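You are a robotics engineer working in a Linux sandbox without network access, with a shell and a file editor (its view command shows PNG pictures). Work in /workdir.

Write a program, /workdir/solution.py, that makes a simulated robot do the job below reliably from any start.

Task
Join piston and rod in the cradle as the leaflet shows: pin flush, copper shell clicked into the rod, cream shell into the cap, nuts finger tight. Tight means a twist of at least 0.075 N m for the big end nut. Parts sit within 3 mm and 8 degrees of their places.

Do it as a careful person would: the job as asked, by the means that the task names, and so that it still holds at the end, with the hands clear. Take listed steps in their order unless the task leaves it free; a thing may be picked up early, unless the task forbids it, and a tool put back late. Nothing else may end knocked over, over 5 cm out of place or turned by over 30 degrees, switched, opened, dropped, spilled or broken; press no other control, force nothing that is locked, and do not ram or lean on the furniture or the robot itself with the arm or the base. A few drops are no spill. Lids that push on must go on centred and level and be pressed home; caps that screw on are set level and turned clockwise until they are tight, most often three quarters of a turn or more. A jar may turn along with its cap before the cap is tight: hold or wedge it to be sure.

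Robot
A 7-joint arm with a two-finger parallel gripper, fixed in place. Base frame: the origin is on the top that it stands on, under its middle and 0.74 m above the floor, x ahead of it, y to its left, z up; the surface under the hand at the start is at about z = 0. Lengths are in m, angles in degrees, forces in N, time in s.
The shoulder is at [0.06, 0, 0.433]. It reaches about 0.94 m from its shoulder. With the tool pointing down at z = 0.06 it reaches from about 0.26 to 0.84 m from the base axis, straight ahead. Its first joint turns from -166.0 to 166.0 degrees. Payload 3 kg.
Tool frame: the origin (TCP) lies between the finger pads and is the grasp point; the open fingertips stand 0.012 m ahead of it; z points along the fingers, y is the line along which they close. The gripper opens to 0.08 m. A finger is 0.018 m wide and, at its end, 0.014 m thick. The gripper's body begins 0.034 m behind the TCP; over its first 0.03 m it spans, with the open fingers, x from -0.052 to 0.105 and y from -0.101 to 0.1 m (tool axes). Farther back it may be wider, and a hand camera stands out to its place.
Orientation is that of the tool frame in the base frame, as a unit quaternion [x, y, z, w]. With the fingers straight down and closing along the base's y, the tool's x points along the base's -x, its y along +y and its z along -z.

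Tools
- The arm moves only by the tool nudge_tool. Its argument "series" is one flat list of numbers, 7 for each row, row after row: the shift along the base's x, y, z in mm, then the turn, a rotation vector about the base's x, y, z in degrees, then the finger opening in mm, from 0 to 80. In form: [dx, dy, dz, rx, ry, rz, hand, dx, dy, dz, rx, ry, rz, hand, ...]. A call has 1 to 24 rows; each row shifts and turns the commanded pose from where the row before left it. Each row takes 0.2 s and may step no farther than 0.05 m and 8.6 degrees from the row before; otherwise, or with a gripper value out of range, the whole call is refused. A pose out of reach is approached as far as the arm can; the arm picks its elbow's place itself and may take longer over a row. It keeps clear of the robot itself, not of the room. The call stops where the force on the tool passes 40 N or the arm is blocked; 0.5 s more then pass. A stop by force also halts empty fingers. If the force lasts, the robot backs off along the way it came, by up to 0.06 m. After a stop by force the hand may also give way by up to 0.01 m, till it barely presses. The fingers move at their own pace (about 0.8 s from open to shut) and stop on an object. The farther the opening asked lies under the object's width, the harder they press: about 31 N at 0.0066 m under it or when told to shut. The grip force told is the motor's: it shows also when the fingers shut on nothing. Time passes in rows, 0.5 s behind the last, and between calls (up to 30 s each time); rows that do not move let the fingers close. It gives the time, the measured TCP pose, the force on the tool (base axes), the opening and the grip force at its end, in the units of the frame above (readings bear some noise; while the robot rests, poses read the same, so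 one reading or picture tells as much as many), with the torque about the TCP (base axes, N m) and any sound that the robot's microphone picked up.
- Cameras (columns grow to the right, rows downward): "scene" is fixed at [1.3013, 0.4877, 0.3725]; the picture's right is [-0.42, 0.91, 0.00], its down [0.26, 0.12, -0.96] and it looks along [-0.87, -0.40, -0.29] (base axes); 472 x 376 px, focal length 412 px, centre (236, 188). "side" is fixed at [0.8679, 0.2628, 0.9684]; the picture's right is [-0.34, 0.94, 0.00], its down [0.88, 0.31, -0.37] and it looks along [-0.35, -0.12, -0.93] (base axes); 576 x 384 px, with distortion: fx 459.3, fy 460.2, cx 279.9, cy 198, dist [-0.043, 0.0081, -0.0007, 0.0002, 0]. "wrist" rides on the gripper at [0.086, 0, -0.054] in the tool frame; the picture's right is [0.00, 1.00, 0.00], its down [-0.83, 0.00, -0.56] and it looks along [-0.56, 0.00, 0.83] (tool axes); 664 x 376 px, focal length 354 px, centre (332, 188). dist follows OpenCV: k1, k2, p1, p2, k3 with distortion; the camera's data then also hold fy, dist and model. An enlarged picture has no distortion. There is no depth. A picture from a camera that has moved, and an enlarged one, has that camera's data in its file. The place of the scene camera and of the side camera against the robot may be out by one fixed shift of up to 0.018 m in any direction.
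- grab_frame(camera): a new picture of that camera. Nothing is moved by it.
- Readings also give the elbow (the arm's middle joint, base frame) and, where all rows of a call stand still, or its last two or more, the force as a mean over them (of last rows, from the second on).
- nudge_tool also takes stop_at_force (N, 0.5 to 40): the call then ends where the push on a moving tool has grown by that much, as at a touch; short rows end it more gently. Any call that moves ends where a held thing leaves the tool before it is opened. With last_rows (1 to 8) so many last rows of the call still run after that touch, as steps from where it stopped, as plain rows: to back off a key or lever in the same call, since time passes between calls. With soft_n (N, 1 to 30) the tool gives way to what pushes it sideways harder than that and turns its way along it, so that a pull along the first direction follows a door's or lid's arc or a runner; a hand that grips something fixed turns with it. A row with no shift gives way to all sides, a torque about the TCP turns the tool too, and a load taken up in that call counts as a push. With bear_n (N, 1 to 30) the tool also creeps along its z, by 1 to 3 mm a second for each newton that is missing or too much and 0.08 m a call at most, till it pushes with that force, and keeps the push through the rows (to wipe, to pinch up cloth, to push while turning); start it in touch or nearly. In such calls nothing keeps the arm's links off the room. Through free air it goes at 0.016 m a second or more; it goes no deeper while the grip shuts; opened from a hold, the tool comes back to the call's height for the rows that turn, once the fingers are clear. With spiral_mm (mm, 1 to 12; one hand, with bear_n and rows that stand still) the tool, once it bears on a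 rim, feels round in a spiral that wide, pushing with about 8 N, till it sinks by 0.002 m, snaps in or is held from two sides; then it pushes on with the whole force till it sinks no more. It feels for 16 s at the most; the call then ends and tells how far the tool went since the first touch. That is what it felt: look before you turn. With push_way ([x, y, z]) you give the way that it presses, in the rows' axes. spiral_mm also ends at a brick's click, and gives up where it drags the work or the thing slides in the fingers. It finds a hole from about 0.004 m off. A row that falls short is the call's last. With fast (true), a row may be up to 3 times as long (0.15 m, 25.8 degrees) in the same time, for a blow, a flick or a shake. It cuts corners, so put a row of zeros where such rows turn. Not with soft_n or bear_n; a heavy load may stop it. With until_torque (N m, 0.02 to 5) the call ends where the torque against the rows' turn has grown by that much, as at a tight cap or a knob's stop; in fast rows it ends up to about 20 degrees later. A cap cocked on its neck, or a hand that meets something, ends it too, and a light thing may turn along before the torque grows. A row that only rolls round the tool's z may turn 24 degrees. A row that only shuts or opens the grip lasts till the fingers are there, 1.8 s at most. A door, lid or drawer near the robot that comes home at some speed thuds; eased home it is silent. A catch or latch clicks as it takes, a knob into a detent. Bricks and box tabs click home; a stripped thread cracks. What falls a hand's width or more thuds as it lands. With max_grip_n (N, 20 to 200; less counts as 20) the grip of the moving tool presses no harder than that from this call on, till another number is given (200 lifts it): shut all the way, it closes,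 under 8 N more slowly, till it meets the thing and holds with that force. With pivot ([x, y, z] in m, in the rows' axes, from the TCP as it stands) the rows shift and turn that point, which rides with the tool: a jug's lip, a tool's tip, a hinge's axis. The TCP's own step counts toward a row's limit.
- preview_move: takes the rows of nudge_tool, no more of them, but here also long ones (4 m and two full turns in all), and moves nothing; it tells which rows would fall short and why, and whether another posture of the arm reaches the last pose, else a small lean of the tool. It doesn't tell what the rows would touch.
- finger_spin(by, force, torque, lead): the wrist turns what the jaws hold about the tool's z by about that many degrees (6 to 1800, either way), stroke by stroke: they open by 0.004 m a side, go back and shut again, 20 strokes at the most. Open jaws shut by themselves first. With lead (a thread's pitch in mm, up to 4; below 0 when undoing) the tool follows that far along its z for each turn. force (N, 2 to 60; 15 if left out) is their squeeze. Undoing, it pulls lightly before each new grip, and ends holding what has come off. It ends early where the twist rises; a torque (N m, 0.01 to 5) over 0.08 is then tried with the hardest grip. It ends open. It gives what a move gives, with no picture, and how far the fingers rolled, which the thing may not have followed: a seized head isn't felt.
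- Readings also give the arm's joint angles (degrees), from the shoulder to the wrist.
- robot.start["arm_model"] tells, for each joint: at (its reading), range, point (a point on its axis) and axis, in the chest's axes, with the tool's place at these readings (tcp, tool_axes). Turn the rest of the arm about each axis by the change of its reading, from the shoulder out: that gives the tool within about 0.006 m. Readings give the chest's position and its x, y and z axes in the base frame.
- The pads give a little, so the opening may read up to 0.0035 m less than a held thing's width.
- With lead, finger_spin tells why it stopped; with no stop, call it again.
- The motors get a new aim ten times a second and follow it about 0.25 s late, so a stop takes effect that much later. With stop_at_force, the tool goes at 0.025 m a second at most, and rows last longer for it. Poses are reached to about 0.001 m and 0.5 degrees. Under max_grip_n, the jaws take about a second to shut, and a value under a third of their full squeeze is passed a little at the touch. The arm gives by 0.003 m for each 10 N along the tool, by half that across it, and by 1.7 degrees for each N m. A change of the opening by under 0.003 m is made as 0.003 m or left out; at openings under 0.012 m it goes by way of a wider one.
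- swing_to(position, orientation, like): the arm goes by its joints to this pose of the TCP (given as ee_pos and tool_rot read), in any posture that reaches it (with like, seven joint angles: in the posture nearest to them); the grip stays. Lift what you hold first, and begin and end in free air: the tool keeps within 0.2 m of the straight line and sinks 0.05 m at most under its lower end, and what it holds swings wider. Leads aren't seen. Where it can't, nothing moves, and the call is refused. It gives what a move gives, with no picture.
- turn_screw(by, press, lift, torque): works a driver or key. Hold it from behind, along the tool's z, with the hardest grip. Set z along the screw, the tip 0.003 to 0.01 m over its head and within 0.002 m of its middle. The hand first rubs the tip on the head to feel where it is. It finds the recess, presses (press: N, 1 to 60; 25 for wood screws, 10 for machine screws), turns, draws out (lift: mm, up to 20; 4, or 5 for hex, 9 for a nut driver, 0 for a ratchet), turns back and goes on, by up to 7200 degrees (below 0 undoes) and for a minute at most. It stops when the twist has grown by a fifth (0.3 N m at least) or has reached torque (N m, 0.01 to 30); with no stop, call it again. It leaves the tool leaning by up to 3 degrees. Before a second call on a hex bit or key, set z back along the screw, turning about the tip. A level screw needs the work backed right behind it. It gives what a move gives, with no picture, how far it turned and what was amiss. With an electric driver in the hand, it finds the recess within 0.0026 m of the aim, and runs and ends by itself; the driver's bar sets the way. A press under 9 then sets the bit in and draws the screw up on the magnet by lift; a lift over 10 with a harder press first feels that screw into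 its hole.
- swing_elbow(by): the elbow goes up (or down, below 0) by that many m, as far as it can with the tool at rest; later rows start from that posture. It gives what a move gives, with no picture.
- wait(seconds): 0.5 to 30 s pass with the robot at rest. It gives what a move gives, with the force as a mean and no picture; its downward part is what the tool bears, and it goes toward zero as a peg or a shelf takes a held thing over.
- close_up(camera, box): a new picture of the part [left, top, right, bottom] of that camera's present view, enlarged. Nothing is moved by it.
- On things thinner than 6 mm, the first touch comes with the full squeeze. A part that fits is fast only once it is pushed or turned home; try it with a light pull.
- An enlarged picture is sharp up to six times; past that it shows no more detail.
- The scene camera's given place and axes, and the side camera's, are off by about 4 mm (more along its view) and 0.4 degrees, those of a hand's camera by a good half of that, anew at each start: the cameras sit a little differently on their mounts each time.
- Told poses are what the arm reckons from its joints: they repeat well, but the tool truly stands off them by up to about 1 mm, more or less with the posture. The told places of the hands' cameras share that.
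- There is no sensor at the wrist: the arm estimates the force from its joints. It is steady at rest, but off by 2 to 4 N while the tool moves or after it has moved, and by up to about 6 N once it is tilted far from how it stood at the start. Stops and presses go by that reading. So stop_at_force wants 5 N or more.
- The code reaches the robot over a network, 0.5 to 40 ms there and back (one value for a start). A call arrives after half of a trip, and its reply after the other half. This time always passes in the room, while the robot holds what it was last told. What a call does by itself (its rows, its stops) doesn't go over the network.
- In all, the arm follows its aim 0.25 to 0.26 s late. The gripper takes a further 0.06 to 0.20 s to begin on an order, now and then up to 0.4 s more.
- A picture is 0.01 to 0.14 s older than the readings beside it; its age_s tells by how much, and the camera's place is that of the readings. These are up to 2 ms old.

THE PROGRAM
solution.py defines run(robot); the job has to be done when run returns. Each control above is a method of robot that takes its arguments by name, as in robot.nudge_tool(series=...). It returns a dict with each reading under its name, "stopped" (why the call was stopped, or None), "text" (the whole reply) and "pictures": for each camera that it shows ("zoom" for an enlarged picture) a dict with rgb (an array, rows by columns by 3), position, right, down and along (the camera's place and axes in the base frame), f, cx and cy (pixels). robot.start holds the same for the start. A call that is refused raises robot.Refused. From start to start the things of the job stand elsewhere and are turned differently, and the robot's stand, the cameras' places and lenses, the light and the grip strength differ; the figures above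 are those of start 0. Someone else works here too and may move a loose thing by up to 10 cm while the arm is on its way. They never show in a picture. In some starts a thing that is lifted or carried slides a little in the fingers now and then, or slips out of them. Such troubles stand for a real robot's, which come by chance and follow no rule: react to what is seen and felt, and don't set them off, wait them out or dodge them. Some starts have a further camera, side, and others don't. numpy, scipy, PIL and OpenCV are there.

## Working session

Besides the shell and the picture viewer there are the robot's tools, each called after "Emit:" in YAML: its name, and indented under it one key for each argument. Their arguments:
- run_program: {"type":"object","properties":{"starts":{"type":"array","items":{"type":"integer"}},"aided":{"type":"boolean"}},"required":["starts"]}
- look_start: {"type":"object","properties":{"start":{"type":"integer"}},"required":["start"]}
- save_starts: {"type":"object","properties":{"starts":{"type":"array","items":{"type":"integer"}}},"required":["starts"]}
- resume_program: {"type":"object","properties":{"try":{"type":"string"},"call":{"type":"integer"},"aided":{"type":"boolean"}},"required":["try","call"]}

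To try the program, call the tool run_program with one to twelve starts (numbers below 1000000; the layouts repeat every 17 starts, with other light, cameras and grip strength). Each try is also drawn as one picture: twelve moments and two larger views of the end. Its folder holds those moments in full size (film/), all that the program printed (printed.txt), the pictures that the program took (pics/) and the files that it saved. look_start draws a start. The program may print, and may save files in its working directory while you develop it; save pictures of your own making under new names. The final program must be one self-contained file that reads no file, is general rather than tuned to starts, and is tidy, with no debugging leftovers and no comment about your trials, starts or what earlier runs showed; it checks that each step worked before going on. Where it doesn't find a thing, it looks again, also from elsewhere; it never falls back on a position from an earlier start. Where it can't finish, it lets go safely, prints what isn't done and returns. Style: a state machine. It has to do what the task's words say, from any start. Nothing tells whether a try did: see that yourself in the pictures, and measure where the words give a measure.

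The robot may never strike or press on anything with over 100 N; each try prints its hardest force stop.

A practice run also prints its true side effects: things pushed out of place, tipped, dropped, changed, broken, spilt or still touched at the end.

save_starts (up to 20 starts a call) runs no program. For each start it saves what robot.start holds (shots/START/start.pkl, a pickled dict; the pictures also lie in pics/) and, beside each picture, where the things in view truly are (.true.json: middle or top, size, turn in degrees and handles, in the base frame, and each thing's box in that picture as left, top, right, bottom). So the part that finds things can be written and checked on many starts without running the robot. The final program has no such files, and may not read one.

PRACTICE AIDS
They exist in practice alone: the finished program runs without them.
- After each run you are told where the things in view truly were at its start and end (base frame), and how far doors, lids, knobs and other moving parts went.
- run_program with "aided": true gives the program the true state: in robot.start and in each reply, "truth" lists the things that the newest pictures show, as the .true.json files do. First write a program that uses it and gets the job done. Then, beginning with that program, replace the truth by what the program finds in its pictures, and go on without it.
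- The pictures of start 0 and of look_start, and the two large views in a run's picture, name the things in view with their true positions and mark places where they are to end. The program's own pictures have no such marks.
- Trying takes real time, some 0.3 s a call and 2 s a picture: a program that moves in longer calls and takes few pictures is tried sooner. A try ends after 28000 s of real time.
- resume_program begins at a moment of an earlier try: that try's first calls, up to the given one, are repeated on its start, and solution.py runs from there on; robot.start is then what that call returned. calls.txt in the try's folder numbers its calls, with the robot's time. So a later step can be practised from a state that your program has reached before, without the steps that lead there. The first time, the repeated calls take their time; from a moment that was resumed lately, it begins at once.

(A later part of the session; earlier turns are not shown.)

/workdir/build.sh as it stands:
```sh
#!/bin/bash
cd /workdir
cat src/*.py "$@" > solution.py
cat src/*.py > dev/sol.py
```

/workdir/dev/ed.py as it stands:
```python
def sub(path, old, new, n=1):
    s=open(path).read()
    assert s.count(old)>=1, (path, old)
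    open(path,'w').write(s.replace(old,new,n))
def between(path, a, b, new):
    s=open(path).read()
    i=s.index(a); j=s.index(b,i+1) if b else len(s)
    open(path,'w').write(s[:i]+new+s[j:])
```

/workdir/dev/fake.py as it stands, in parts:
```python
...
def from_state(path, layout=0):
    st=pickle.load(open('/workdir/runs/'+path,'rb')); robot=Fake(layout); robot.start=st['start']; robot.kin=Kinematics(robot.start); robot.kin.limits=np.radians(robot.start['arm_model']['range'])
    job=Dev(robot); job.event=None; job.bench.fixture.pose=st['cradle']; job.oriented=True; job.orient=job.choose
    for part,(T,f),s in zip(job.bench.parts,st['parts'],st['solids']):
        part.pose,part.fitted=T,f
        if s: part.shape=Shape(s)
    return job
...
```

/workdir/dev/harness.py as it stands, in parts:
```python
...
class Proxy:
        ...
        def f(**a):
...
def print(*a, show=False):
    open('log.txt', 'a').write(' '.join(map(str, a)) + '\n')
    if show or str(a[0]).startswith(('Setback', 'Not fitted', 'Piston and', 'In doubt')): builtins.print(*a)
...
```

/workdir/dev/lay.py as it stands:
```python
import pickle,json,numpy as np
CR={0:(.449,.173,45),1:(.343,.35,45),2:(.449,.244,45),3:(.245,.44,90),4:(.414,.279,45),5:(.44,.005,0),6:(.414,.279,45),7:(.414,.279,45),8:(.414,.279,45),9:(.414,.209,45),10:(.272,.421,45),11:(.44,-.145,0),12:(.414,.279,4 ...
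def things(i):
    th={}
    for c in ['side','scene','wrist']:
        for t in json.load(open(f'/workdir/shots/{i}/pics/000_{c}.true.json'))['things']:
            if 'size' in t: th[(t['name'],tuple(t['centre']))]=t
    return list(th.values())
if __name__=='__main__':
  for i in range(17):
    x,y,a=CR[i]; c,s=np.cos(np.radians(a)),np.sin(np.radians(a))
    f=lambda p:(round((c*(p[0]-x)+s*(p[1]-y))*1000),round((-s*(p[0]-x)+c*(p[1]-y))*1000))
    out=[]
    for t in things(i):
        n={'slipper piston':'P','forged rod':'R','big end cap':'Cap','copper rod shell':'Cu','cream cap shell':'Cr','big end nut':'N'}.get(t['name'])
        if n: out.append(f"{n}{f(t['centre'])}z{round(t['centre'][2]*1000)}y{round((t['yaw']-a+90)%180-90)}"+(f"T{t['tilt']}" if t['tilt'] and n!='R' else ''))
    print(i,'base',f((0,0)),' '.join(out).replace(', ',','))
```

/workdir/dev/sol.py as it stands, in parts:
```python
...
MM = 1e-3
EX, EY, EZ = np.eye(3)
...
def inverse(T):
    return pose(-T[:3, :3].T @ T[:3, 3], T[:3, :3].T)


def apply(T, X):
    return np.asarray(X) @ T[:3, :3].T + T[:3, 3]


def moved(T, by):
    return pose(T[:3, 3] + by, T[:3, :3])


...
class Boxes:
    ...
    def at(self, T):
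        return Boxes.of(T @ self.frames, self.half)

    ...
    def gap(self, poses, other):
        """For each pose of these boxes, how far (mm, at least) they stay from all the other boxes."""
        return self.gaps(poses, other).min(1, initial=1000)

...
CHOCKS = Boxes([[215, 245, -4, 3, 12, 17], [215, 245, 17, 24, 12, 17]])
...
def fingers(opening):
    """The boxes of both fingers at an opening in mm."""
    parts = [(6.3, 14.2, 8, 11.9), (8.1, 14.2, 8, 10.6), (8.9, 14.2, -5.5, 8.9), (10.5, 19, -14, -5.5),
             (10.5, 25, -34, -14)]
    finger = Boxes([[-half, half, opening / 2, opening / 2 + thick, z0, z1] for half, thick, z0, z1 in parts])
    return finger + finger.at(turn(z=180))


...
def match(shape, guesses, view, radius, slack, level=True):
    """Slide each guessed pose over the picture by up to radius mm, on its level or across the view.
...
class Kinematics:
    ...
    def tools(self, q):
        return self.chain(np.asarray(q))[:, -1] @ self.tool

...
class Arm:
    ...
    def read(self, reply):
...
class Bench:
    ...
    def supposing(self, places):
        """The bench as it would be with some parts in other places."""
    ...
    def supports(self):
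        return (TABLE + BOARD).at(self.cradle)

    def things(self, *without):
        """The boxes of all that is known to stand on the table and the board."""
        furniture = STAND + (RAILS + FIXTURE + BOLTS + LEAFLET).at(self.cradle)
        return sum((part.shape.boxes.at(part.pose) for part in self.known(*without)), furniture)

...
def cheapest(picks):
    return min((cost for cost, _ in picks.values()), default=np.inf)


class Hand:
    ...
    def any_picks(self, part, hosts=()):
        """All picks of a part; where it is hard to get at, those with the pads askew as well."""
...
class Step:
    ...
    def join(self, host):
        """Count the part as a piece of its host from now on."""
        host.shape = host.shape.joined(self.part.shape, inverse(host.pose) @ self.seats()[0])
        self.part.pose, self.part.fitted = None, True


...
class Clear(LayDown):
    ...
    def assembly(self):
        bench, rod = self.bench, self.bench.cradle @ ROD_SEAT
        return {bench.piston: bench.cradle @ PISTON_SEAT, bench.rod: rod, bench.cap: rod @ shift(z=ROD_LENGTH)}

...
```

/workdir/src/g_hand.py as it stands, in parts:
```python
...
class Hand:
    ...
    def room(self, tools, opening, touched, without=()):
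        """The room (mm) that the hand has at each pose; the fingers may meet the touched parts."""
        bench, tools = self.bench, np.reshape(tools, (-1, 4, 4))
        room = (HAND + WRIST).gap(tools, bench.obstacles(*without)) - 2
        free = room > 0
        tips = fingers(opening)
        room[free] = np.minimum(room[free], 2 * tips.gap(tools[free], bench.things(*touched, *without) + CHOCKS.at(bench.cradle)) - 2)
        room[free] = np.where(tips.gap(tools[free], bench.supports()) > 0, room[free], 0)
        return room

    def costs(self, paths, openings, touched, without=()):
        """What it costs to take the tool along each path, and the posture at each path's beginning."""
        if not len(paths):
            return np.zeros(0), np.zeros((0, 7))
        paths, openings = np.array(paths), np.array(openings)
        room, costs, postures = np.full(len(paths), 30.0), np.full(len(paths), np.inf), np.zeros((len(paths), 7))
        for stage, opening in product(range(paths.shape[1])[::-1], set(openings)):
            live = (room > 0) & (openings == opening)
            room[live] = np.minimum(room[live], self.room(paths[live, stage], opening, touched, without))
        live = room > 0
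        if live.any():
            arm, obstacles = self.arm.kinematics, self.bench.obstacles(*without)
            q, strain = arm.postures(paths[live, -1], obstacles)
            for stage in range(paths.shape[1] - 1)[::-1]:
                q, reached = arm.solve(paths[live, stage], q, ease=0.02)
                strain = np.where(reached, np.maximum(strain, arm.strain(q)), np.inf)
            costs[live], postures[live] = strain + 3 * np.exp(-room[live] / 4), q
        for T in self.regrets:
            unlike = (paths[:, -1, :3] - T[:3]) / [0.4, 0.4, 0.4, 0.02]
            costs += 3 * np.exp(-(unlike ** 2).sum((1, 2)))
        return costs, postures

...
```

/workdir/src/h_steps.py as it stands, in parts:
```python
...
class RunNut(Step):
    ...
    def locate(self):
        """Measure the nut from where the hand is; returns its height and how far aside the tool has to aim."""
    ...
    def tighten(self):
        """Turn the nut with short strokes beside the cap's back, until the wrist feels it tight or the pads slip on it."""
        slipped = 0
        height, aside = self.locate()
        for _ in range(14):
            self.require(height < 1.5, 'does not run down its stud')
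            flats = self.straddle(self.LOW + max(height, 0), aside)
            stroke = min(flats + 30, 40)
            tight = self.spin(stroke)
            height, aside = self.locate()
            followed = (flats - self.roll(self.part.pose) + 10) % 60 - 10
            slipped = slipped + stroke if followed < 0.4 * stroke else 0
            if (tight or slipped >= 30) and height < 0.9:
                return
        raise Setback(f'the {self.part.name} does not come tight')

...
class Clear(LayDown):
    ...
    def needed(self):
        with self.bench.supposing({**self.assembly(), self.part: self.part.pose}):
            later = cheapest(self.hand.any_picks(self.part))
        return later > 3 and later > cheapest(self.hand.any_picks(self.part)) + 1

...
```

```bash
cd /workdir; for r in 412 414; do echo == $r; awk '/plan RunNut first/{f=1} /plan .* second/{f=0} f' runs/030_start$r/log.txt | grep -E "^(spin|nut at|Setback| #.*finger_spin|rod moved)" | sed -E "s/\{'by.*\} //; s/\['fingers.*//; s/([0-9]\.[0-9]{2})[0-9]+/\1/g" | cut -c1-150 | awk '/finger_spin/{t=$0; sub(/.* F /,"F ",t); next} /^spin/{printf "%s | %s", $0, t; next} {print " || " $0}'; done
```

```text
== 412
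spin 1080 [ 0.14 -1.   18.03] 29.56 76.8 | F [-1.0, -2.4, 0.6] T [0.24, -0.22, 0.09] o20.4/0.1    || nut at [0.69 0.94 2.67] 89.96 0.88
spin 654.05 [ 0.22 -1.46 16.56] 95.87 10.7 | F [-0.9, -2.7, 0.6] T [0.11, -0.15, -0.07] o21.3/0.1    || nut at [ 0.84 -0.05  0.71] 91.25 0.81
 || nut at [ 0.88 -0.4   0.71] 96.04 0.89
spin 40 [ 0.78 -0.9  15.53] 175.98 -66.7 | F [-0.1, -1.3, -0.7] T [0.05, -0.16, -0.02] o21.4/0.0    || nut at [ 0.79 -0.37  1.22] 111.65 0.82
spin 21.65 [ 1.2  -0.27 15.1 ] 149.76 -41.2 | F [-0.3, -1.9, 2.6] T [0.15, -0.13, 0.04] o21.4/0.1    || nut at [ 0.66 -0.29  1.  ] 89.63 0.88
spin 40 [ 0.85 -0.59 14.76] 169.96 -61.50 | F [-2.0, 0.5, 2.6] T [-0.2, -0.47, -0.01] o21.4/0.0    || nut at [ 0.9  -0.31  0.75] 108.81 0.82
spin 18.81 [ 0.99 -0.5  15.17] 150.01 -41.1 | F [-0.6, -0.8, 0.2] T [-0.06, -0.34, 0.04] o21.3/0.1    || nut at [1.28 0.36 0.31] 90.94 0.9
spin 40 [ 1.49  0.01 14.03] 170.85 -61.59 | F [-0.9, -1.8, 0.6] T [-0.02, -0.21, -0.04] o21.3/0.0    || nut at [1.27 0.29 0.13] 109.23 0.85
spin 19.23 [ 1.42  0.52 13.89] 149.99 -41.2 | F [-1.0, -2.1, 1.0] T [0.19, -0.24, -0.06] o21.4/0.1    || nut at [0.98 0.25 0.32] 93.30 0.87
spin 40 [ 0.85 -1.12 15.6 ] 173.30 -64.7 | F [-2.4, -1.7, 0.6] T [0.1, -0.39, 0.0] o21.3/0.1    || nut at [0.62 0.29 0.24] 111.52 0.87
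spin 21.52 [ 1.14 -0.7  14.54] 149.67 -40.3 | F [-1.3, -1.4, 1.7] T [0.08, -0.26, 0.0] o21.4/0.0    || nut at [ 1.1  -0.32  0.18] 90.50 0.88
spin 40 [ 1.35 -0.23 13.6 ] 170.59 -61.1 | F [-0.6, -0.2, 0.5] T [-0.02, -0.25, -0.08] o21.4/0.1    || nut at [ 1.14 -0.36  0.46] 107.91 0.81
spin 17.91 [ 1.14 -0.31 14.79] 150.32 -41.2 | F [-2.0, -2.0, 1.0] T [0.07, -0.41, 0.04] o21.3/0.1    || nut at [ 0.85 -0.29  0.17] 96.92 0.75
spin 40 [ 0.64 -0.71 15.15] 176.71 -67.2 | F [-1.9, -0.6, 1.3] T [0.02, -0.32, -0.06] o21.3/0.1    || nut at [ 0.8  -0.25  0.14] 114.30 0.81
spin 24.30 [ 0.79 -0.06 13.41] 150.41 -41.5 | F [-0.2, -1.5, 1.1] T [0.07, -0.1, -0.01] o21.4/0.1    || nut at [ 0.23 -0.05 -0.17] 90.52 0.87
spin 40 [ 1.14 -0.4  14.38] 170.07 -60.59 | F [-0.3, -2.5, 0.7] T [0.14, -0.19, -0.08] o21.3/0.1    || nut at [ 0.86 -0.37 -0.07] 105.33 0.78
spin 15.33 [ 0.72 -0.9  13.81] 150.27 -41.30 | F [-1.6, -2.2, 2.6] T [0.15, -0.17, 0.1] o21.4/0.1    || nut at [ 0.65 -0.36 -0.15] 89.57 0.84
 || Setback: the first nut does not come tight.
 || nut at [ 0.78 -0.24 -0.12] 89.26 0.87
 || nut at [ 0.82 -0.17 -0.2 ] 89.25 0.87
spin 40 [ 1.   -0.17 13.7 ] 169.31 -62.7 | F [-1.6, -3.7, 1.0] T [0.21, -0.31, 0.01] o21.4/0.1    || nut at [ 1.03 -0.39 -0.21] 105.05 0.81
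spin 15.05 [ 1.07 -0.84 13.92] 150.16 -44.5 | F [-1.7, -2.0, 0.9] T [0.09, -0.3, 0.0] o21.3/0.0    || nut at [ 0.94 -0.38 -0.41] 90.64 0.88
spin 40 [ 0.72 -0.44 13.57] -167.98 -84.80 | F [-2.3, -2.4, 1.6] T [0.17, -0.41, 0.07] o20.4/0.1  the twist at the wrist rose to the torque asked for  || nut at [ 0.98 -0.33 -0.34] 74.74 0.84
 || rod moved (np.float64(0.82), np.float64(0.39)) 0.70
== 414
spin 1080 [ 0.66  0.45 18.35] -0.41 106.4 | F [0.5, 4.7, -0.8] T [-0.49, -0.04, 0.01] o21.3/0.1    || nut at [0.83 0.82 2.96] 119.82 0.83
spin 738.31 [ 0.95  0.41 16.33] 161.24 -52.7 | F [1.3, 3.0, -1.7] T [-0.32, -0.12, 0.03] o21.4/0.1    || nut at [0.7  0.73 0.53] 108.95 0.72
 || nut at [0.7  0.7  0.46] 101.65 0.84
spin 11.65 [ 1.1   0.67 14.25] 150.02 -41.30 | F [1.7, 3.8, -0.4] T [-0.4, 0.07, 0.09] o21.4/0.1    || nut at [0.78 0.74 0.31] 90.69 0.85
spin 40 [ 0.95  1.17 14.82] 170.40 -61.7 | F [1.1, 2.1, -1.2] T [-0.12, -0.05, 0.1] o21.4/0.1    || nut at [0.85 0.59 0.37] 109.26 0.82
spin 19.26 [ 1.17  1.21 13.91] 150.03 -41.1 | F [1.9, 3.3, 1.3] T [-0.29, -0.08, 0.11] o21.3/0.0    || nut at [0.82 0.7  0.15] 90.93 0.87
spin 40 [ 0.95  0.95 14.28] 171.11 -61.90 | F [0.7, 1.9, 0.5] T [-0.07, -0.02, 0.09] o21.4/0.2    || nut at [0.93 0.62 0.22] 109.61 0.81
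spin 19.61 [ 1.1   0.86 13.87] 150.02 -41.5 | F [1.3, 2.5, 0.1] T [-0.16, 0.0, -0.12] o21.4/0.1    || nut at [ 0.95  0.51 -0.07] 96.62 0.80
spin 40 [ 0.53  0.85 15.08] 176.86 -67.7 | F [1.4, 1.8, 0.1] T [-0.19, -0.01, 0.07] o21.4/0.0    || nut at [0.81 0.43 0.23] 112.98 0.79
spin 22.98 [ 0.6   0.75 14.16] 149.87 -41.2 | F [1.2, 2.6, -0.5] T [-0.27, -0.1, -0.01] o21.4/0.1    || nut at [ 0.25  0.31 -0.12] 91.11 0.88
spin 40 [ 0.25  0.84 13.97] 171.26 -61.4 | F [2.3, 3.1, -0.1] T [-0.29, 0.1, 0.1] o21.4/0.1    || nut at [0.56 0.08 0.11] 107.59 0.80
spin 17.59 [ 0.96  0.11 14.18] 149.78 -41.30 | F [1.0, 1.3, -1.1] T [-0.09, 0.0, 0.12] o21.4/0.1    || nut at [0.63 0.06 0.14] 95.31 0.80
spin 40 [ 0.11  0.26 15.21] 174.97 -65.5 | F [1.5, 1.4, -1.1] T [-0.23, -0.12, 0.02] o21.4/0.1    || nut at [0.58 0.03 0.07] 111.65 0.81
spin 21.65 [ 0.61  0.39 13.61] 150.19 -41.30 | F [0.5, 2.7, -0.3] T [-0.21, -0.21, 0.09] o21.4/0.0    || nut at [ 0.44  0.12 -0.14] 91.10 0.83
spin 40 [ 0.18 -0.12 14.25] 171.02 -62.1 | F [0.2, 2.7, -1.5] T [-0.24, -0.21, -0.02] o21.4/0.0    || nut at [ 0.32  0.14 -0.35] 109.66 0.80
spin 19.66 [-0.1  -0.12 14.25] 149.59 -40.8 | F [1.0, 2.2, -0.2] T [-0.15, -0.07, 0.06] o21.4/0.0    || nut at [ 0.31 -0.1  -0.23] 91.03 0.81
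spin 40 [ 0.54  0.44 13.82] 171.37 -61.59 | F [0.2, 1.7, -1.0] T [-0.06, -0.13, 0.11] o21.3/0.1    || nut at [ 0.43 -0.17 -0.2 ] 108.43 0.82
 || Setback: the first nut does not come tight.
 || nut at [ 0.32 -0.13 -0.13] 111.56 0.78
 || nut at [ 0.29 -0.11 -0.16] 111.51 0.82
spin 21.51 [ 0.61  0.29 14.4 ] 149.94 -45.20 | F [1.5, 2.0, -0.8] T [-0.19, 0.07, 0.08] o21.4/0.1    || nut at [ 0.31 -0.2  -0.35] 90.59 0.87
spin 40 [ 1.17  0.14 14.49] -167.70 -85.8 | F [1.9, 3.8, 1.3] T [-0.41, -0.03, 0.16] o21.4/0.0  the twist at the wrist rose to the torque asked for  || nut at [ 0.68 -0.07 -0.37] 76.56 0.81
 || rod moved (np.float64(0.83), np.float64(0.43)) 0.67
```

```bash
cd /workdir && cat > dev/nuts.py <<'E'
"""nuts.py RUNGLOB: the last strokes on each nut"""
import sys,glob,re
for d in sorted(glob.glob(f'/workdir/runs/{sys.argv[1]}')):
    rows=[];cur=None
    for l in open(d+'/log.txt'):
        if l.startswith('plan RunNut'): cur=[];rows.append(cur)
        elif cur is None: continue
        elif 'finger_spin' in l: stop='!' if 'twist' in l else ''
        elif l.startswith('spin'): cur.append(f"s{float(l.split()[1]):.0f}{stop}")
        elif l.startswith('nut at'):
            a=re.match(r'nut at \[(.*)\] (\S+)',l); cur.append(f"({float(a[1].split()[2]):.1f},{float(a[2])%60:.0f})")
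    g=re.findall(r'o1[23]\.\d/([\d.]+)',open(d+'/log.txt').read())
    for r in rows:
        if r: print(d.split('start')[-1], sum(x[0]=='s' for x in r), ' '.join(r[-int(sys.argv[2]):]))
E
python3 dev/nuts.py '0[23][09]_start[34]*' 9
```

```text
Traceback (most recent call last):
  File "/workdir/dev/nuts.py", line 5, in <module>
    for l in open(d+'/log.txt'):
             ~~~~^^^^^^^^^^^^^^
FileNotFoundError: [Errno 2] No such file or directory: '/workdir/runs/020_start4/log.txt'
```

```bash
cd /workdir && python3 dev/nuts.py '029_*' 9; python3 dev/nuts.py '030_*' 9
```

```text
307 12 (0.6,48) s18 (0.4,31) s40 (0.1,49) s19 (0.1,31) s40! (0.1,16)
307 6 s207 (0.7,32) (0.6,32) s40 (0.0,49) s19 (-0.0,31) s40! (0.0,17)
308 8 (-0.2,41) s11 (-0.1,31) s40 (-0.3,51) s21 (-0.5,32) s40! (-0.3,14)
308 6 (-0.0,49) s19 (0.5,31) s40 (0.2,50) s20 (0.2,31) s40! (-0.0,15)
309 9 (0.2,49) s19 (-0.2,31) s40 (0.1,49) s19 (-0.3,31) s40! (-0.2,16)
309 6 (0.3,39) s9 (0.2,30) s40 (0.1,49) s19 (-0.1,31) s40! (0.0,16)
311 8 (0.6,56) s26 (0.5,31) s40 (0.5,50) s20 (0.0,31) s40! (0.2,15)
311 6 (0.0,10) s40 (0.8,28) s40 (0.7,47) s17 (0.5,31) s40! (0.4,15)
315 12 (-0.4,31) s40 (-0.4,50) s20 (-0.5,31) s40 (-0.4,52) s22! (-0.7,45)
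315 5 s773 (1.7,7) s381 (0.1,47) (-0.0,46) s16 (-0.1,31) s40! (0.0,15)
318 13 (0.1,47) s17 (-0.1,35) s40 (-0.4,52) s22 (-0.6,31) s40! (0.1,15)
318 6 (0.0,42) s12 (-0.0,31) s40 (-0.0,50) s20 (-0.2,31) s40! (-0.1,15)
320 6 (-0.0,18) s40 (0.4,36) s40 (0.2,53) s23 (-0.1,30) s40! (-0.1,16)
408 6 (0.4,60) s30 (0.1,30) s40 (0.1,45) s15 (0.2,31) s40! (-0.0,15)
408 6 s323 (0.6,29) (0.7,30) s40 (-0.2,49) s19 (-0.2,32) s40! (0.0,14)
412 19 (-0.1,30) (-0.1,29) (-0.2,29) s40 (-0.2,45) s15 (-0.4,31) s40! (-0.3,15)
412 8 (0.1,44) s14 (-0.2,29) s40 (-0.2,48) s18 (-0.3,30) s40! (-0.1,16)
414 18 (-0.2,31) s40 (-0.2,48) (-0.1,52) (-0.2,52) s22 (-0.3,31) s40! (-0.4,17)
414 5 s1080 (-0.1,29) (-0.2,29) s40 (0.4,46) s16 (-0.1,35) s40! (0.0,17)
415 12 (-0.1,48) s18 (-0.3,30) s40 (-0.2,47) s17 (-0.5,31) s40! (-0.2,17)
415 6 (0.2,0) s30 (-0.1,30) s40 (-0.1,49) s19 (-0.4,31) s40! (0.1,16)
416 12 (-0.0,50) s20 (-0.1,36) s40 (-0.1,54) s24 (-0.4,30) s40! (-0.1,16)
416 8 (0.5,48) s18 (0.0,31) s40 (-0.1,48) s18 (-0.3,31) s40! (-0.1,15)
418 11 (-0.2,51) s21 (-0.3,31) s40 (-0.3,51) s21 (-0.5,31) s40! (-0.5,15)
418 9 (0.3,55) s25 (0.1,37) s40 (-0.1,51) s21 (-0.1,32) s40! (-0.1,16)
421 9 (0.1,49) s19 (0.2,32) s40 (-0.1,50) s20 (-0.2,35) s40! (-0.4,24)
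421 9 (-0.0,47) s17 (0.0,31) s40 (0.1,48) s18 (-0.1,30) s40! (-0.0,15)
424 7 (0.5,42) s12 (0.4,31) s40 (0.4,48) s18 (0.4,31) s40! (0.3,16)
424 7 (0.3,14) s40 (0.0,32) s40 (0.1,49) s19 (-0.4,34) s40! (-0.0,15)
```

```bash
cd /workdir && python3 dev/nuts.py '028_*' 12 | cut -c1-150; python3 dev/nuts.py '028_start205' 70 | cut -c1-700; grep -h finger_spin runs/02[6-9]*/log.txt runs/030*/log.txt | sed -E "s/.*\] o[0-9.]+\/[0-9.]+ //; s/[0-9.]+//g" | sort | uniq -c;  awk '/plan RunNut first/{f=1} /plan .* second/{f=0} f' runs/029_start315/log.txt | grep -E "^(spin|nut at|enter| #.*finger_spin)" | sed -E "s/\{'by.*\} //; s/([0-9]\.[0-9]{2})[0-9]+/\1/g" | cut -c1-170 | (head -9; echo ...; tail -7)
```

```text
205 113 (0.0,51) s21 (0.4,51) s21 (0.2,50) s20 (0.2,51) s21 (0.0,50) s20 (0.2,51) s21
206 5 s1080 (3.4,29) s1069 (-0.0,40) s10 (-0.3,30) s60 (-0.4,31) s61!
206 24 (0.2,10) s40 (0.4,10) s40 (0.2,9) s39 (0.3,9) s39 (0.2,8) s38 (0.2,9) s39!
208 7 (3.9,30) s1080 (-0.1,51) s21 (0.4,30) s60 (0.2,30) s60 (-0.1,30) s60 (-0.2,30) s60!
208 4 s1080 (4.5,0) s1080 (1.6,60) s541! (-0.1,44) s14!
209 4 s1080 (4.5,22) s1080 (0.7,22) s298! (-0.1,12) s42!
209 4 s1080 (4.1,30) s1080 (0.6,44) s271! (0.1,17) s47!
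212 5 s1080 (3.9,60) s1080 (0.1,59) s29 (-0.1,31) s61 (-0.3,31) s61!
212 1 s1080
212 4 s1080 (5.0,30) s1080 (0.7,30) s274! (0.6,27) s57!
216 7 (3.5,59) s1080 (-0.0,46) s16 (0.1,31) s61 (-0.1,31) s61 (-0.4,31) s61 (-0.6,31) s61!
216 14 (0.5,28) s58 (0.5,26) s56 (0.4,26) s56 (0.4,25) s55 (0.4,24) s54 (0.3,24) s54!
217 4 s1080 (4.3,30) s1080 (-0.1,29) s59 (-0.4,31) s61!
217 5 s1080 (4.1,30) s1080 (0.9,30) s344! (-0.1,6) s36 (0.1,5) s35!
220 4 s1080 (3.8,20) s1080 (1.4,20) s495! (0.1,15) s45!
220 4 s1080 (3.9,10) s1080 (0.9,9) s338! (-0.2,14) s44!
205 113 (0.1,1) s31 (0.3,59) s29 (0.1,59) s29 (0.4,59) s29 (0.3,59) s29 (0.3,58) s28 (0.3,59) s29 (0.1,57) s27 (0.2,57) s27 (0.3,58) s28 (0.2,56) s26 (0.2,57) s27 (0.1,55) s25 (0.2,55) s25 (0.4,55) s25 (0.4,55) s25 (0.1,54) s24 (0.2,53) s23 (0.4,55) s25 (0.4,52) s22 (0.4,53) s23 (0.3,53) s23 (0.1,53) s23 (0.3,53) s23 (0.2,53) s23 (0.3,51) s21 (0.1,52) s22 (0.2,52) s22 (0.2,52) s22 (0.0,51) s21 (0.4,51) s21 (0.2,50) s20 (0.2,51) s21 (0.0,50) s20 (0.2,51) s21
    485   ['fingers rolled: ', 'strokes: ']
      1  it turns too hard, or the strokes slip, at about  N m ['fingers rolled: ', 'strokes: ', 'stopped: it turns too hard, or the strokes slip, at about  N m']
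      1  the grip shut on nothing ['heard: thud', 'fingers rolled: ', 'strokes: ', 'stopped: the grip shut on nothing']
     77  the twist at the wrist rose to the torque asked for ['fingers rolled: ', 'strokes: ', 'stopped: the twist at the wrist rose to the torque asked for']
enter first nut (0, 0) 1.26
 #441 finger_spin  [379.2 242.1 214.9] F [-0.3, 1.6, -0.6] T [-0.17, -0.1, -0.09] o20.4/0.1   ['fingers rolled: 1080.0', 'strokes: 7']
spin 1080 [ 0.48 -0.33 17.19] 29.70 68.7
nut at [-0.07 -0.03  2.87] 89.89 0.88
 #447 finger_spin  [379.1 242.1 214.3] F [0.2, 0.4, 0.4] T [0.13, 0.12, -0.06] o21.4/0.1   ['fingers rolled: 711.0', 'strokes: 5']
spin 711.04 [ 0.41 -0.18 16.6 ] 38.67 60.59
nut at [0.24 0.08 1.23] 98.42 0.87
 #450 finger_spin  [379.  242.1 213.5] F [0.8, 1.5, 0.3] T [0.0, 0.05, -0.13] o21.4/0.0   ['fingers rolled: 239.0', 'strokes: 3']
spin 239.08 [ 0.35 -0.02 15.81] 100.42 -0.3
...
```

```bash
cd /workdir && grep -h "too hard" runs/02[6-9]*/log.txt | cut -c1-260; grep -n -B6 -A22 "cream shell has slipped" runs/030_start415/log.txt | grep -v -E "redness|press" | cut -c1-200; echo; grep -E "^plan|Setback|measure second" runs/030_start416/log.txt | cut -c1-170; grep -B3 -A3 "piston is not where" runs/030_start421/log.txt | cut -c1-170
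```

```text
 #637 finger_spin  {'by': 1080.0, 'lead': 1.25, 'torque': 0.15} [440.2  -5.6 220.8] F [0.6, 0.0, 1.4] T [0.13, -0.04, 0.15] o20.5/0.1  it turns too hard, or the strokes slip, at about 0.12 N m ['fingers rolled: 807.0', 'strokes: 7', 'stopped: it turns too hard
87-  measure cream shell [309, 313] 0.92/526 [131.26  88.93  22.92] up [-0. -0.  1.] moved [0.3  0.18 0.18]
88-plan ClickShell cream shell cost 2.1 w19.6 skew (0, 0, 0) tilt -0 > 0 [ 82.  51. -31. 112.  50.  31.  88.] [ -9.  38.  23. 133. -52.  18. -18.]
89-  track cream shell [318] 0.94/201 moved [ 0.13 -0.29  0.09] [ 0.36 -0.07  0.01] sway [-0.  0. -0.]
90- #326 swing_to   [504.9 181.   82.5] F [0.3, -0.4, -0.4] T [-0.05, 0.03, -0.01] o0.0/33.2 [-8, 37, 22, 133, -53, 17, -16] the held thing left the tool; the commanded pose is now the measured one ['
91:Setback: the cream shell has slipped out of the fingers.
92-== saved 328 t 478.0 real 561 cpu 97
93-  measure failed the cream shell is not where it seemed to be 367 [222.37   7.01  37.52]
94-  measure failed the cream shell is not where it seemed to be 408 [233.26   4.98  22.29]
95-  measure failed the cream shell is not where it seemed to be 415 [35.16  6.81 34.9 ]
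96-  measure failed the cream shell is not where it seemed to be 421 [231.43   8.34  38.12]
97-  measure failed the cream shell is not where it seemed to be 469 [225.49  -5.39  45.31]
98-  measure failed the cream shell is not where it seemed to be 475 [237.46   3.27  24.55]
99-  measure failed the cream shell is not where it seemed to be 513 [-13.87 -74.86  32.  ]
100-  measure failed the cream shell is not where it seemed to be 519 [224.53  -7.45  41.74]
101-  measure failed the cream shell is not where it seemed to be 528 [-72.63 -74.56  34.17]
102-Setback: the cream shell is nowhere to be seen.
103-  measure cap [530, 534] 0.74/200 [  -9.93 -127.09   27.36] up [-0. -0. -1.] moved [-0.07 -0.03  0.03]
104-  track cream shell [536, 540] 0.91/501 moved [-0.11 -0.13  1.23] [-0.05 -0.06  2.09] sway [-0.42  0.2   0.  ]
105-inspect cream shell [-0.13 -0.12  1.23] [-0.05 -0.06  2.09]
106- #547 nudge_tool [  0.   0. -18.   0.   0.   0.] g0 {'stop_at_force': 5} [497.3 182.5  38.1] F [1.2, -0.1, 1.1] T [-0.17, 0.15, 0.02] o0.0/35.4  stopped in row 8: FORCE's line, as far along as the
113- #553 nudge_tool [-0.24 -0.07 -2.    0.    0.    0.  ] g0  [497.4 182.6  36.4] F [-2.5, -2.2, 26.9] T [-0.08, 0.32, 0.04] o0.0/35.7   ['heard: snap']

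  measure second nut [106, 110] 0.87/348 [ 26.16 100.44  18.42] up [-0.  0.  1.] moved [0.7  0.36 0.67]
plan SeatPiston piston cost 3.3 w54 skew (0, 0, 0) tilt -28 > -28 [  30.   23.   -5.  160.   77.   29. -187.] [  31.   30.   -3.  133.   51.   38. -152.]
plan Clear copper shell cost 8.8 w19.6 skew [10  0  0] tilt 27 > 25 [  30.   75.    1.   63.   -7.   16. -152.] [ 38.  57.  -0.  86. -35.  47. -56.]
plan StandRod rod cost 3.4 w25.8 skew (0, 0, 0) tilt -10 > 80 [ -23.   31.   23.  153.  -77.   19. -150.] [ 40.  60.  -0.  75.  -6. 125.  -7.]
plan InsertPin pin cost 3.7 w16 skew (0, 0, 0) tilt -24 > -24 [ 71.  56. -24. 104.  95.  14. -77.] [  24.   47.   17.  103.  -18.   58. -173.]
plan ClickShell copper shell cost 2.0 w19.6 skew (0, 0, 0) tilt 0 > 7 [ 36.  55.  -2.  90.   2.  34. -86.] [ 37.   8.   4. 147. -18.  25. -77.]
plan LayDown cap cost 5.1 w20 skew (0, 0, 0) tilt 37 > 12 [  8.  44.   0. 112.  31.  56.   4.] [ 45.  28. -20. 154.  73.  20. -16.]
plan ClickShell cream shell cost 1.0 w19.6 skew (0, 0, 0) tilt 0 > -0 [ 37.  47.  -7. 109.  12.  25. -40.] [ 57.  33. -27. 151.  94.  14. -30.]
plan LayDown cap cost 7.0 w74.8 skew (0, 0, 0) tilt 52 > -28 [-16.  34.   0. 155. 110.  54. -10.] [  -4.   28.    9.  149.   55.   26. -171.]
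plan FitCap cap cost 1.8 w74.8 skew (0, 0, 0) tilt -26 > 64 [  16.   29.   -1.  150. -103.   25. -182.] [ 43.  40.  -0.  94.  -4. 111.   4.]
plan LayDown first nut cost 3.3 w13 skew (0, 0, 0) tilt -16 > -16 [  25.   48.   13.  104.  -11.   45. -165.] [  37.   54.    3.   92.   10.   48. -149.]
plan RunNut first nut cost 1.9 w13 skew (0, 0, 0) tilt 0 > 7 [ 39.  48.   2. 104.  -3.  28. -17.] [ 45.   3.   1. 147. -14.  32. -47.]
  measure second nut [561, 566] 0.85/341 [ 26.04 100.55  18.2 ] up [-0. -0. -1.] moved [-0.16 -0.01 -0.22]
Setback: the second nut cannot be got at.
  measure second nut [580, 585] 0.85/338 [ 26.21 100.57  19.05] up [-0.  0. -1.] moved [0.11 0.14 0.86]
plan LayDown second nut cost 6.0 w13 skew [-10   0   0] tilt 26 > 24 [ 53.  38.   4. 124. -46.  38. -46.] [ 48.  52.   0.  96. -33.  45. -46.]
  measure second nut [604, 606] 0.87/350 [180.31  29.53  19.38] up [-0.  0. -1.] moved [ 0.55 -0.12  0.73]
  measure second nut [614, 617] 0.87/340 [180.35  30.62  18.54] up [-0. -0. -1.] moved [-0.74  0.8  -0.84]
plan RunNut second nut cost 1.9 w13 skew (0, 0, 0) tilt 0 > 8 [  42.   48.    1.  105.   -1.   27. -135.] [  38.    2.    1.  147.  -15.   32. -114.]
  measure first nut [96, 99] 0.91/387 [  29.46 -189.54    6.45] up [-0. -0. -1.] moved [-0.06 -0.12  0.91]
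  measure second nut [101, 104] 0.87/343 [ -79.24 -121.28   18.69] up [-0. -0. -1.] moved [ 0.4  -0.08  1.63]
== saved 104 t 155.2 real 230 cpu 48
  measure failed the piston is not where it seemed to be 107 [-210.06    5.06   35.8 ]
Setback: the piston is not where it seemed to be.
== saved 109 t 165.5 real 241 cpu 50
  measure piston [147, 151] 0.77/238 [-246.91   55.08   36.  ] up [ 0. -0.  1.] moved [-0.21  0.08 -0.03]
== saved 151 t 206.6 real 284 cpu 56
```

```bash
cd /workdir && ./build.sh && ls runs/030_start416/state_*; cd dev && cat > t42.py <<'E'
from fake import *
import glob
fs=sorted(glob.glob('/workdir/runs/030_start416/state_*.pkl'),key=lambda f:int(f.split('_')[-1][:-4]))
job=from_state(fs[2][14:],8); c=job.precautions[-1]; b=job.bench; p=c.part; T=p.pose
print(apply(inverse(b.cradle),p.middle)/MM,[q.fitted for q in b.parts])
for d in [(0,0,0),(0,0,-.5),(0,0,-1),(0,0,.5),(.7,0,0),(-.7,0,0),(0,.7,0),(0,-.7,0)]:
    p.pose=moved(T,np.array(d)*MM)
    now=job.hand.any_picks(p)
    with b.supposing({**c.assembly(),p:p.pose}): later=job.hand.any_picks(p)
    print(d,round(cheapest(now),1),len(now),round(cheapest(later),1),len(later))
E
python3 t42.py
```

```text
runs/030_start416/state_110.pkl
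runs/030_start416/state_143.pkl
runs/030_start416/state_172.pkl
runs/030_start416/state_205.pkl
runs/030_start416/state_21.pkl
runs/030_start416/state_252.pkl
runs/030_start416/state_300.pkl
runs/030_start416/state_329.pkl
runs/030_start416/state_376.pkl
runs/030_start416/state_414.pkl
runs/030_start416/state_449.pkl
runs/030_start416/state_480.pkl
runs/030_start416/state_551.pkl
runs/030_start416/state_568.pkl
runs/030_start416/state_606.pkl
runs/030_start416/state_663.pkl
[ 26.16 100.44  18.42] [True, False, False, False, False, False, False, False]
(0, 0, 0) 2.2 4 2.7 1
(0, 0, -0.5) 2.4 2 inf 0
(0, 0, -1) 3.6 1 inf 0
(0, 0, 0.5) 2.2 5 2.6 2
(0.7, 0, 0) 2.2 4 2.6 1
(-0.7, 0, 0) 2.2 4 2.8 1
(0, 0.7, 0) 2.2 4 2.8 1
(0, -0.7, 0) 2.2 4 2.6 1
```

```bash
cd /workdir && cat > /tmp/e.py <<'E'
import sys; sys.path.insert(0,'dev')
from ed import *
G,H='src/g_hand.py','src/h_steps.py'
between(G,"        tips = fingers(opening)\n        room[free]","    def costs(","""        tips, things = fingers(opening), bench.things(*touched, *without) + CHOCKS.at(bench.cradle)
        grazing = np.interp(tips.gap(tools[free], bench.supports()), [-1, -0.1, 0], [0, 3, 30])
        room[free] = np.min([room[free], 2 * tips.gap(tools[free], things) - 2, grazing], 0)
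        return room

""")
sub(H,"with self.bench.supposing({**self.assembly(), self.part: self.part.pose}):","with self.bench.supposing({**self.assembly(), self.part: moved(self.part.pose, -0.7 * MM * EZ)}):")
sub(H,"""        slipped = 0
        height, aside = self.locate()
        for _ in range(14):""","""        refusals = 0
        height, aside = self.locate()
        for _ in range(26):""")
sub(H,"""            slipped = slipped + stroke if followed < 0.4 * stroke else 0
            if (tight or slipped >= 30) and height < 0.9:""","""            refusals = refusals + 1 if tight or followed < 0.4 * stroke else 0
            if refusals >= (2 if tight else 3) and height < 0.9:""")
sub(H,"""Turn the nut with short strokes beside the cap's back, until the wrist feels it tight or the pads slip on it.""","""Turn the nut with short strokes beside the cap's back, until it refuses to go on time after time.""")
E
python3 /tmp/e.py && ./build.sh && cd dev && (OMP_NUM_THREADS=1 timeout 575 python3 fake.py 8 0 2 3 4 5 6 7 | cut -c1-300 > /tmp/d1.txt) & (sleep 2; cd /workdir/dev; OMP_NUM_THREADS=1 timeout 570 python3 fake.py 16 9 10 11 12 13 14 15 | cut -c1-300 > /tmp/d2.txt); wait; cat /tmp/d1.txt /tmp/d2.txt
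```

```text
8 OK 65s swings 212 | Sea:pis c3.2 | Cle:cop c8.5 skew 8s | Cle:sec c5.9 skew 6s | Sta:rod c3.7 | Ins:pin c3.6 | Cli:cop c3.1 | Lay:cap c5.1 | Cli:cre c1.0 | Lay:cap c7.2 6s | Fit:cap c1.9 | Lay:fir c3.6 | Run:fir c2.0 | Run:sec c5.0
0 OK 60s swings 203 | Sea:pis c2.6 | Sta:rod c3.7 | Ins:pin c3.3 | Lay:cop c3.6 | Cli:cop c2.1 | Lay:cre c2.8 | Cli:cre c0.8 | Lay:cap c5.1 6s | Fit:cap c2.0 | Lay:fir c3.6 | Run:fir c2.1 | Run:sec c2.1
2 OK 45s swings 178 | Sea:pis c3.0 | Sta:rod c3.7 | Ins:pin c3.8 | Cli:cop c2.1 | Cli:cre c0.7 | Lay:cap c6.1 | Fit:cap c2.0 | Run:fir c2.0 | Lay:sec c5.4 | Run:sec c1.9
3 OK 67s swings 225 | Sea:pis c3.0 | Sta:rod c3.8 | Ins:pin c4.3 | Lay:cop c3.6 | Cli:cop c2.3 | Lay:cap c3.4 | Cli:cre c0.8 | Lay:cap c4.3 6s | Fit:cap c2.2 | Lay:fir c3.2 | Run:fir c2.3 | Lay:sec c3.5 | Lay:sec c8.1 | Run:sec c2.3
4 OK 45s swings 173 | Sea:pis c3.2 | Sta:rod c3.8 | Ins:pin c3.8 | Cli:cop c2.1 | Lay:cap c3.8 | Cli:cre c0.8 | Lay:cap c7.6 6s | Fit:cap c1.8 | Run:fir c1.9 | Run:sec c2.1
5 OK 51s swings 193 | Sea:pis c3.4 | Sta:rod c4.0 | Ins:pin c3.3 | Lay:cop c4.9 | Cli:cop c2.3 | Lay:cre c4.0 | Cli:cre c1.7 | Lay:cap c5.7 | Fit:cap c1.5 | Run:fir c4.8 | Run:sec c2.5
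6 OK 55s swings 179 | Sea:pis c2.4 | Sta:rod c3.7 | Ins:pin c4.2 | Cli:cop c2.1 | Lay:cre c4.1 7s | Cli:cre c1.0 7s | Lay:cap c7.2 8s | Fit:cap c1.8 | Run:fir c2.0 | Run:sec c2.0
7 OK 46s swings 180 | Sea:pis c2.8 | Sta:rod c3.7 | Ins:pin c3.9 | Lay:cop c3.9 | Cli:cop c2.0 | Cli:cre c2.2 | Lay:cap c6.3 | Fit:cap c1.8 | Run:fir c2.2 | Run:sec c2.9
16 OK 48s swings 180 | Sea:pis c3.1 | Sta:rod c3.9 | Ins:pin c3.1 | Lay:cop c3.7 | Cli:cop c2.2 | Cli:cre c0.7 | Lay:cap c6.3 | Fit:cap c1.7 | Lay:fir c3.6 | Run:fir c2.1 | Run:sec c2.3
9 OK 51s swings 196 | Sea:pis c2.4 | Sta:rod c3.7 | Ins:pin c3.4 | Lay:cop c3.9 | Cli:cop c2.2 | Lay:cre c3.2 | Cli:cre c0.6 | Lay:cap c5.2 | Fit:cap c1.7 | Run:fir c3.6 | Lay:sec c3.0 | Run:sec c2.1
10 OK 44s swings 175 | Lay:pis c4.4 | Sea:pis c2.4 | Sta:rod c4.4 | Ins:pin c5.7 | Cli:cop c2.1 | Cli:cre c0.8 | Lay:cap c8.5 | Fit:cap c2.1 | Run:fir c2.1 | Run:sec c2.0
11 OK 48s swings 177 | Sea:pis c3.0 | Sta:rod c3.7 | Ins:pin c3.6 | Cli:cop c2.3 | Cli:cre c0.8 | Lay:cap c6.5 6s | Fit:cap c1.6 | Run:fir c2.4 | Lay:sec c2.8 6s | Run:sec c2.1
12 OK 54s swings 197 | Sea:pis c5.2 | Sta:rod c3.7 | Ins:pin c3.8 | Cli:cop c3.6 | Cli:cre c0.8 | Lay:cap c3.9 7s | Fit:cap c1.8 | Lay:fir c4.0 | Run:fir c2.0 | Lay:sec c5.2 | Run:sec c2.0
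13 OK 62s swings 210 | Sea:pis c2.2 | Sta:rod c4.1 | Ins:pin c3.6 | Lay:cop c2.8 | Cli:cop c2.3 | Lay:cre c3.2 | Cli:cre c0.8 | Lay:cap c3.4 | Lay:cap c5.7 6s | Fit:cap c2.4 | Run:fir c2.1 | Lay:sec c3.0 | Run:sec c2.1
14 OK 53s swings 196 | Sea:pis c2.5 | Sta:rod c3.9 | Ins:pin c4.5 | Lay:cop c4.7 | Cli:cop c2.0 | Lay:cap c5.2 | Cli:cre c0.9 | Lay:cap c6.9 | Fit:cap c1.9 | Run:fir c2.0 | Lay:sec c4.3 | Run:sec c2.1
15 OK 51s swings 175 | Sea:pis c2.7 | Lay:rod c7.7 | Sta:rod c3.2 | Ins:pin c3.0 | Cli:cop c2.3 | Lay:cap c3.9 | Cli:cre c0.7 | Lay:cap c6.3 6s | Fit:cap c1.9 | Run:fir c2.0 | Run:sec c2.1
```

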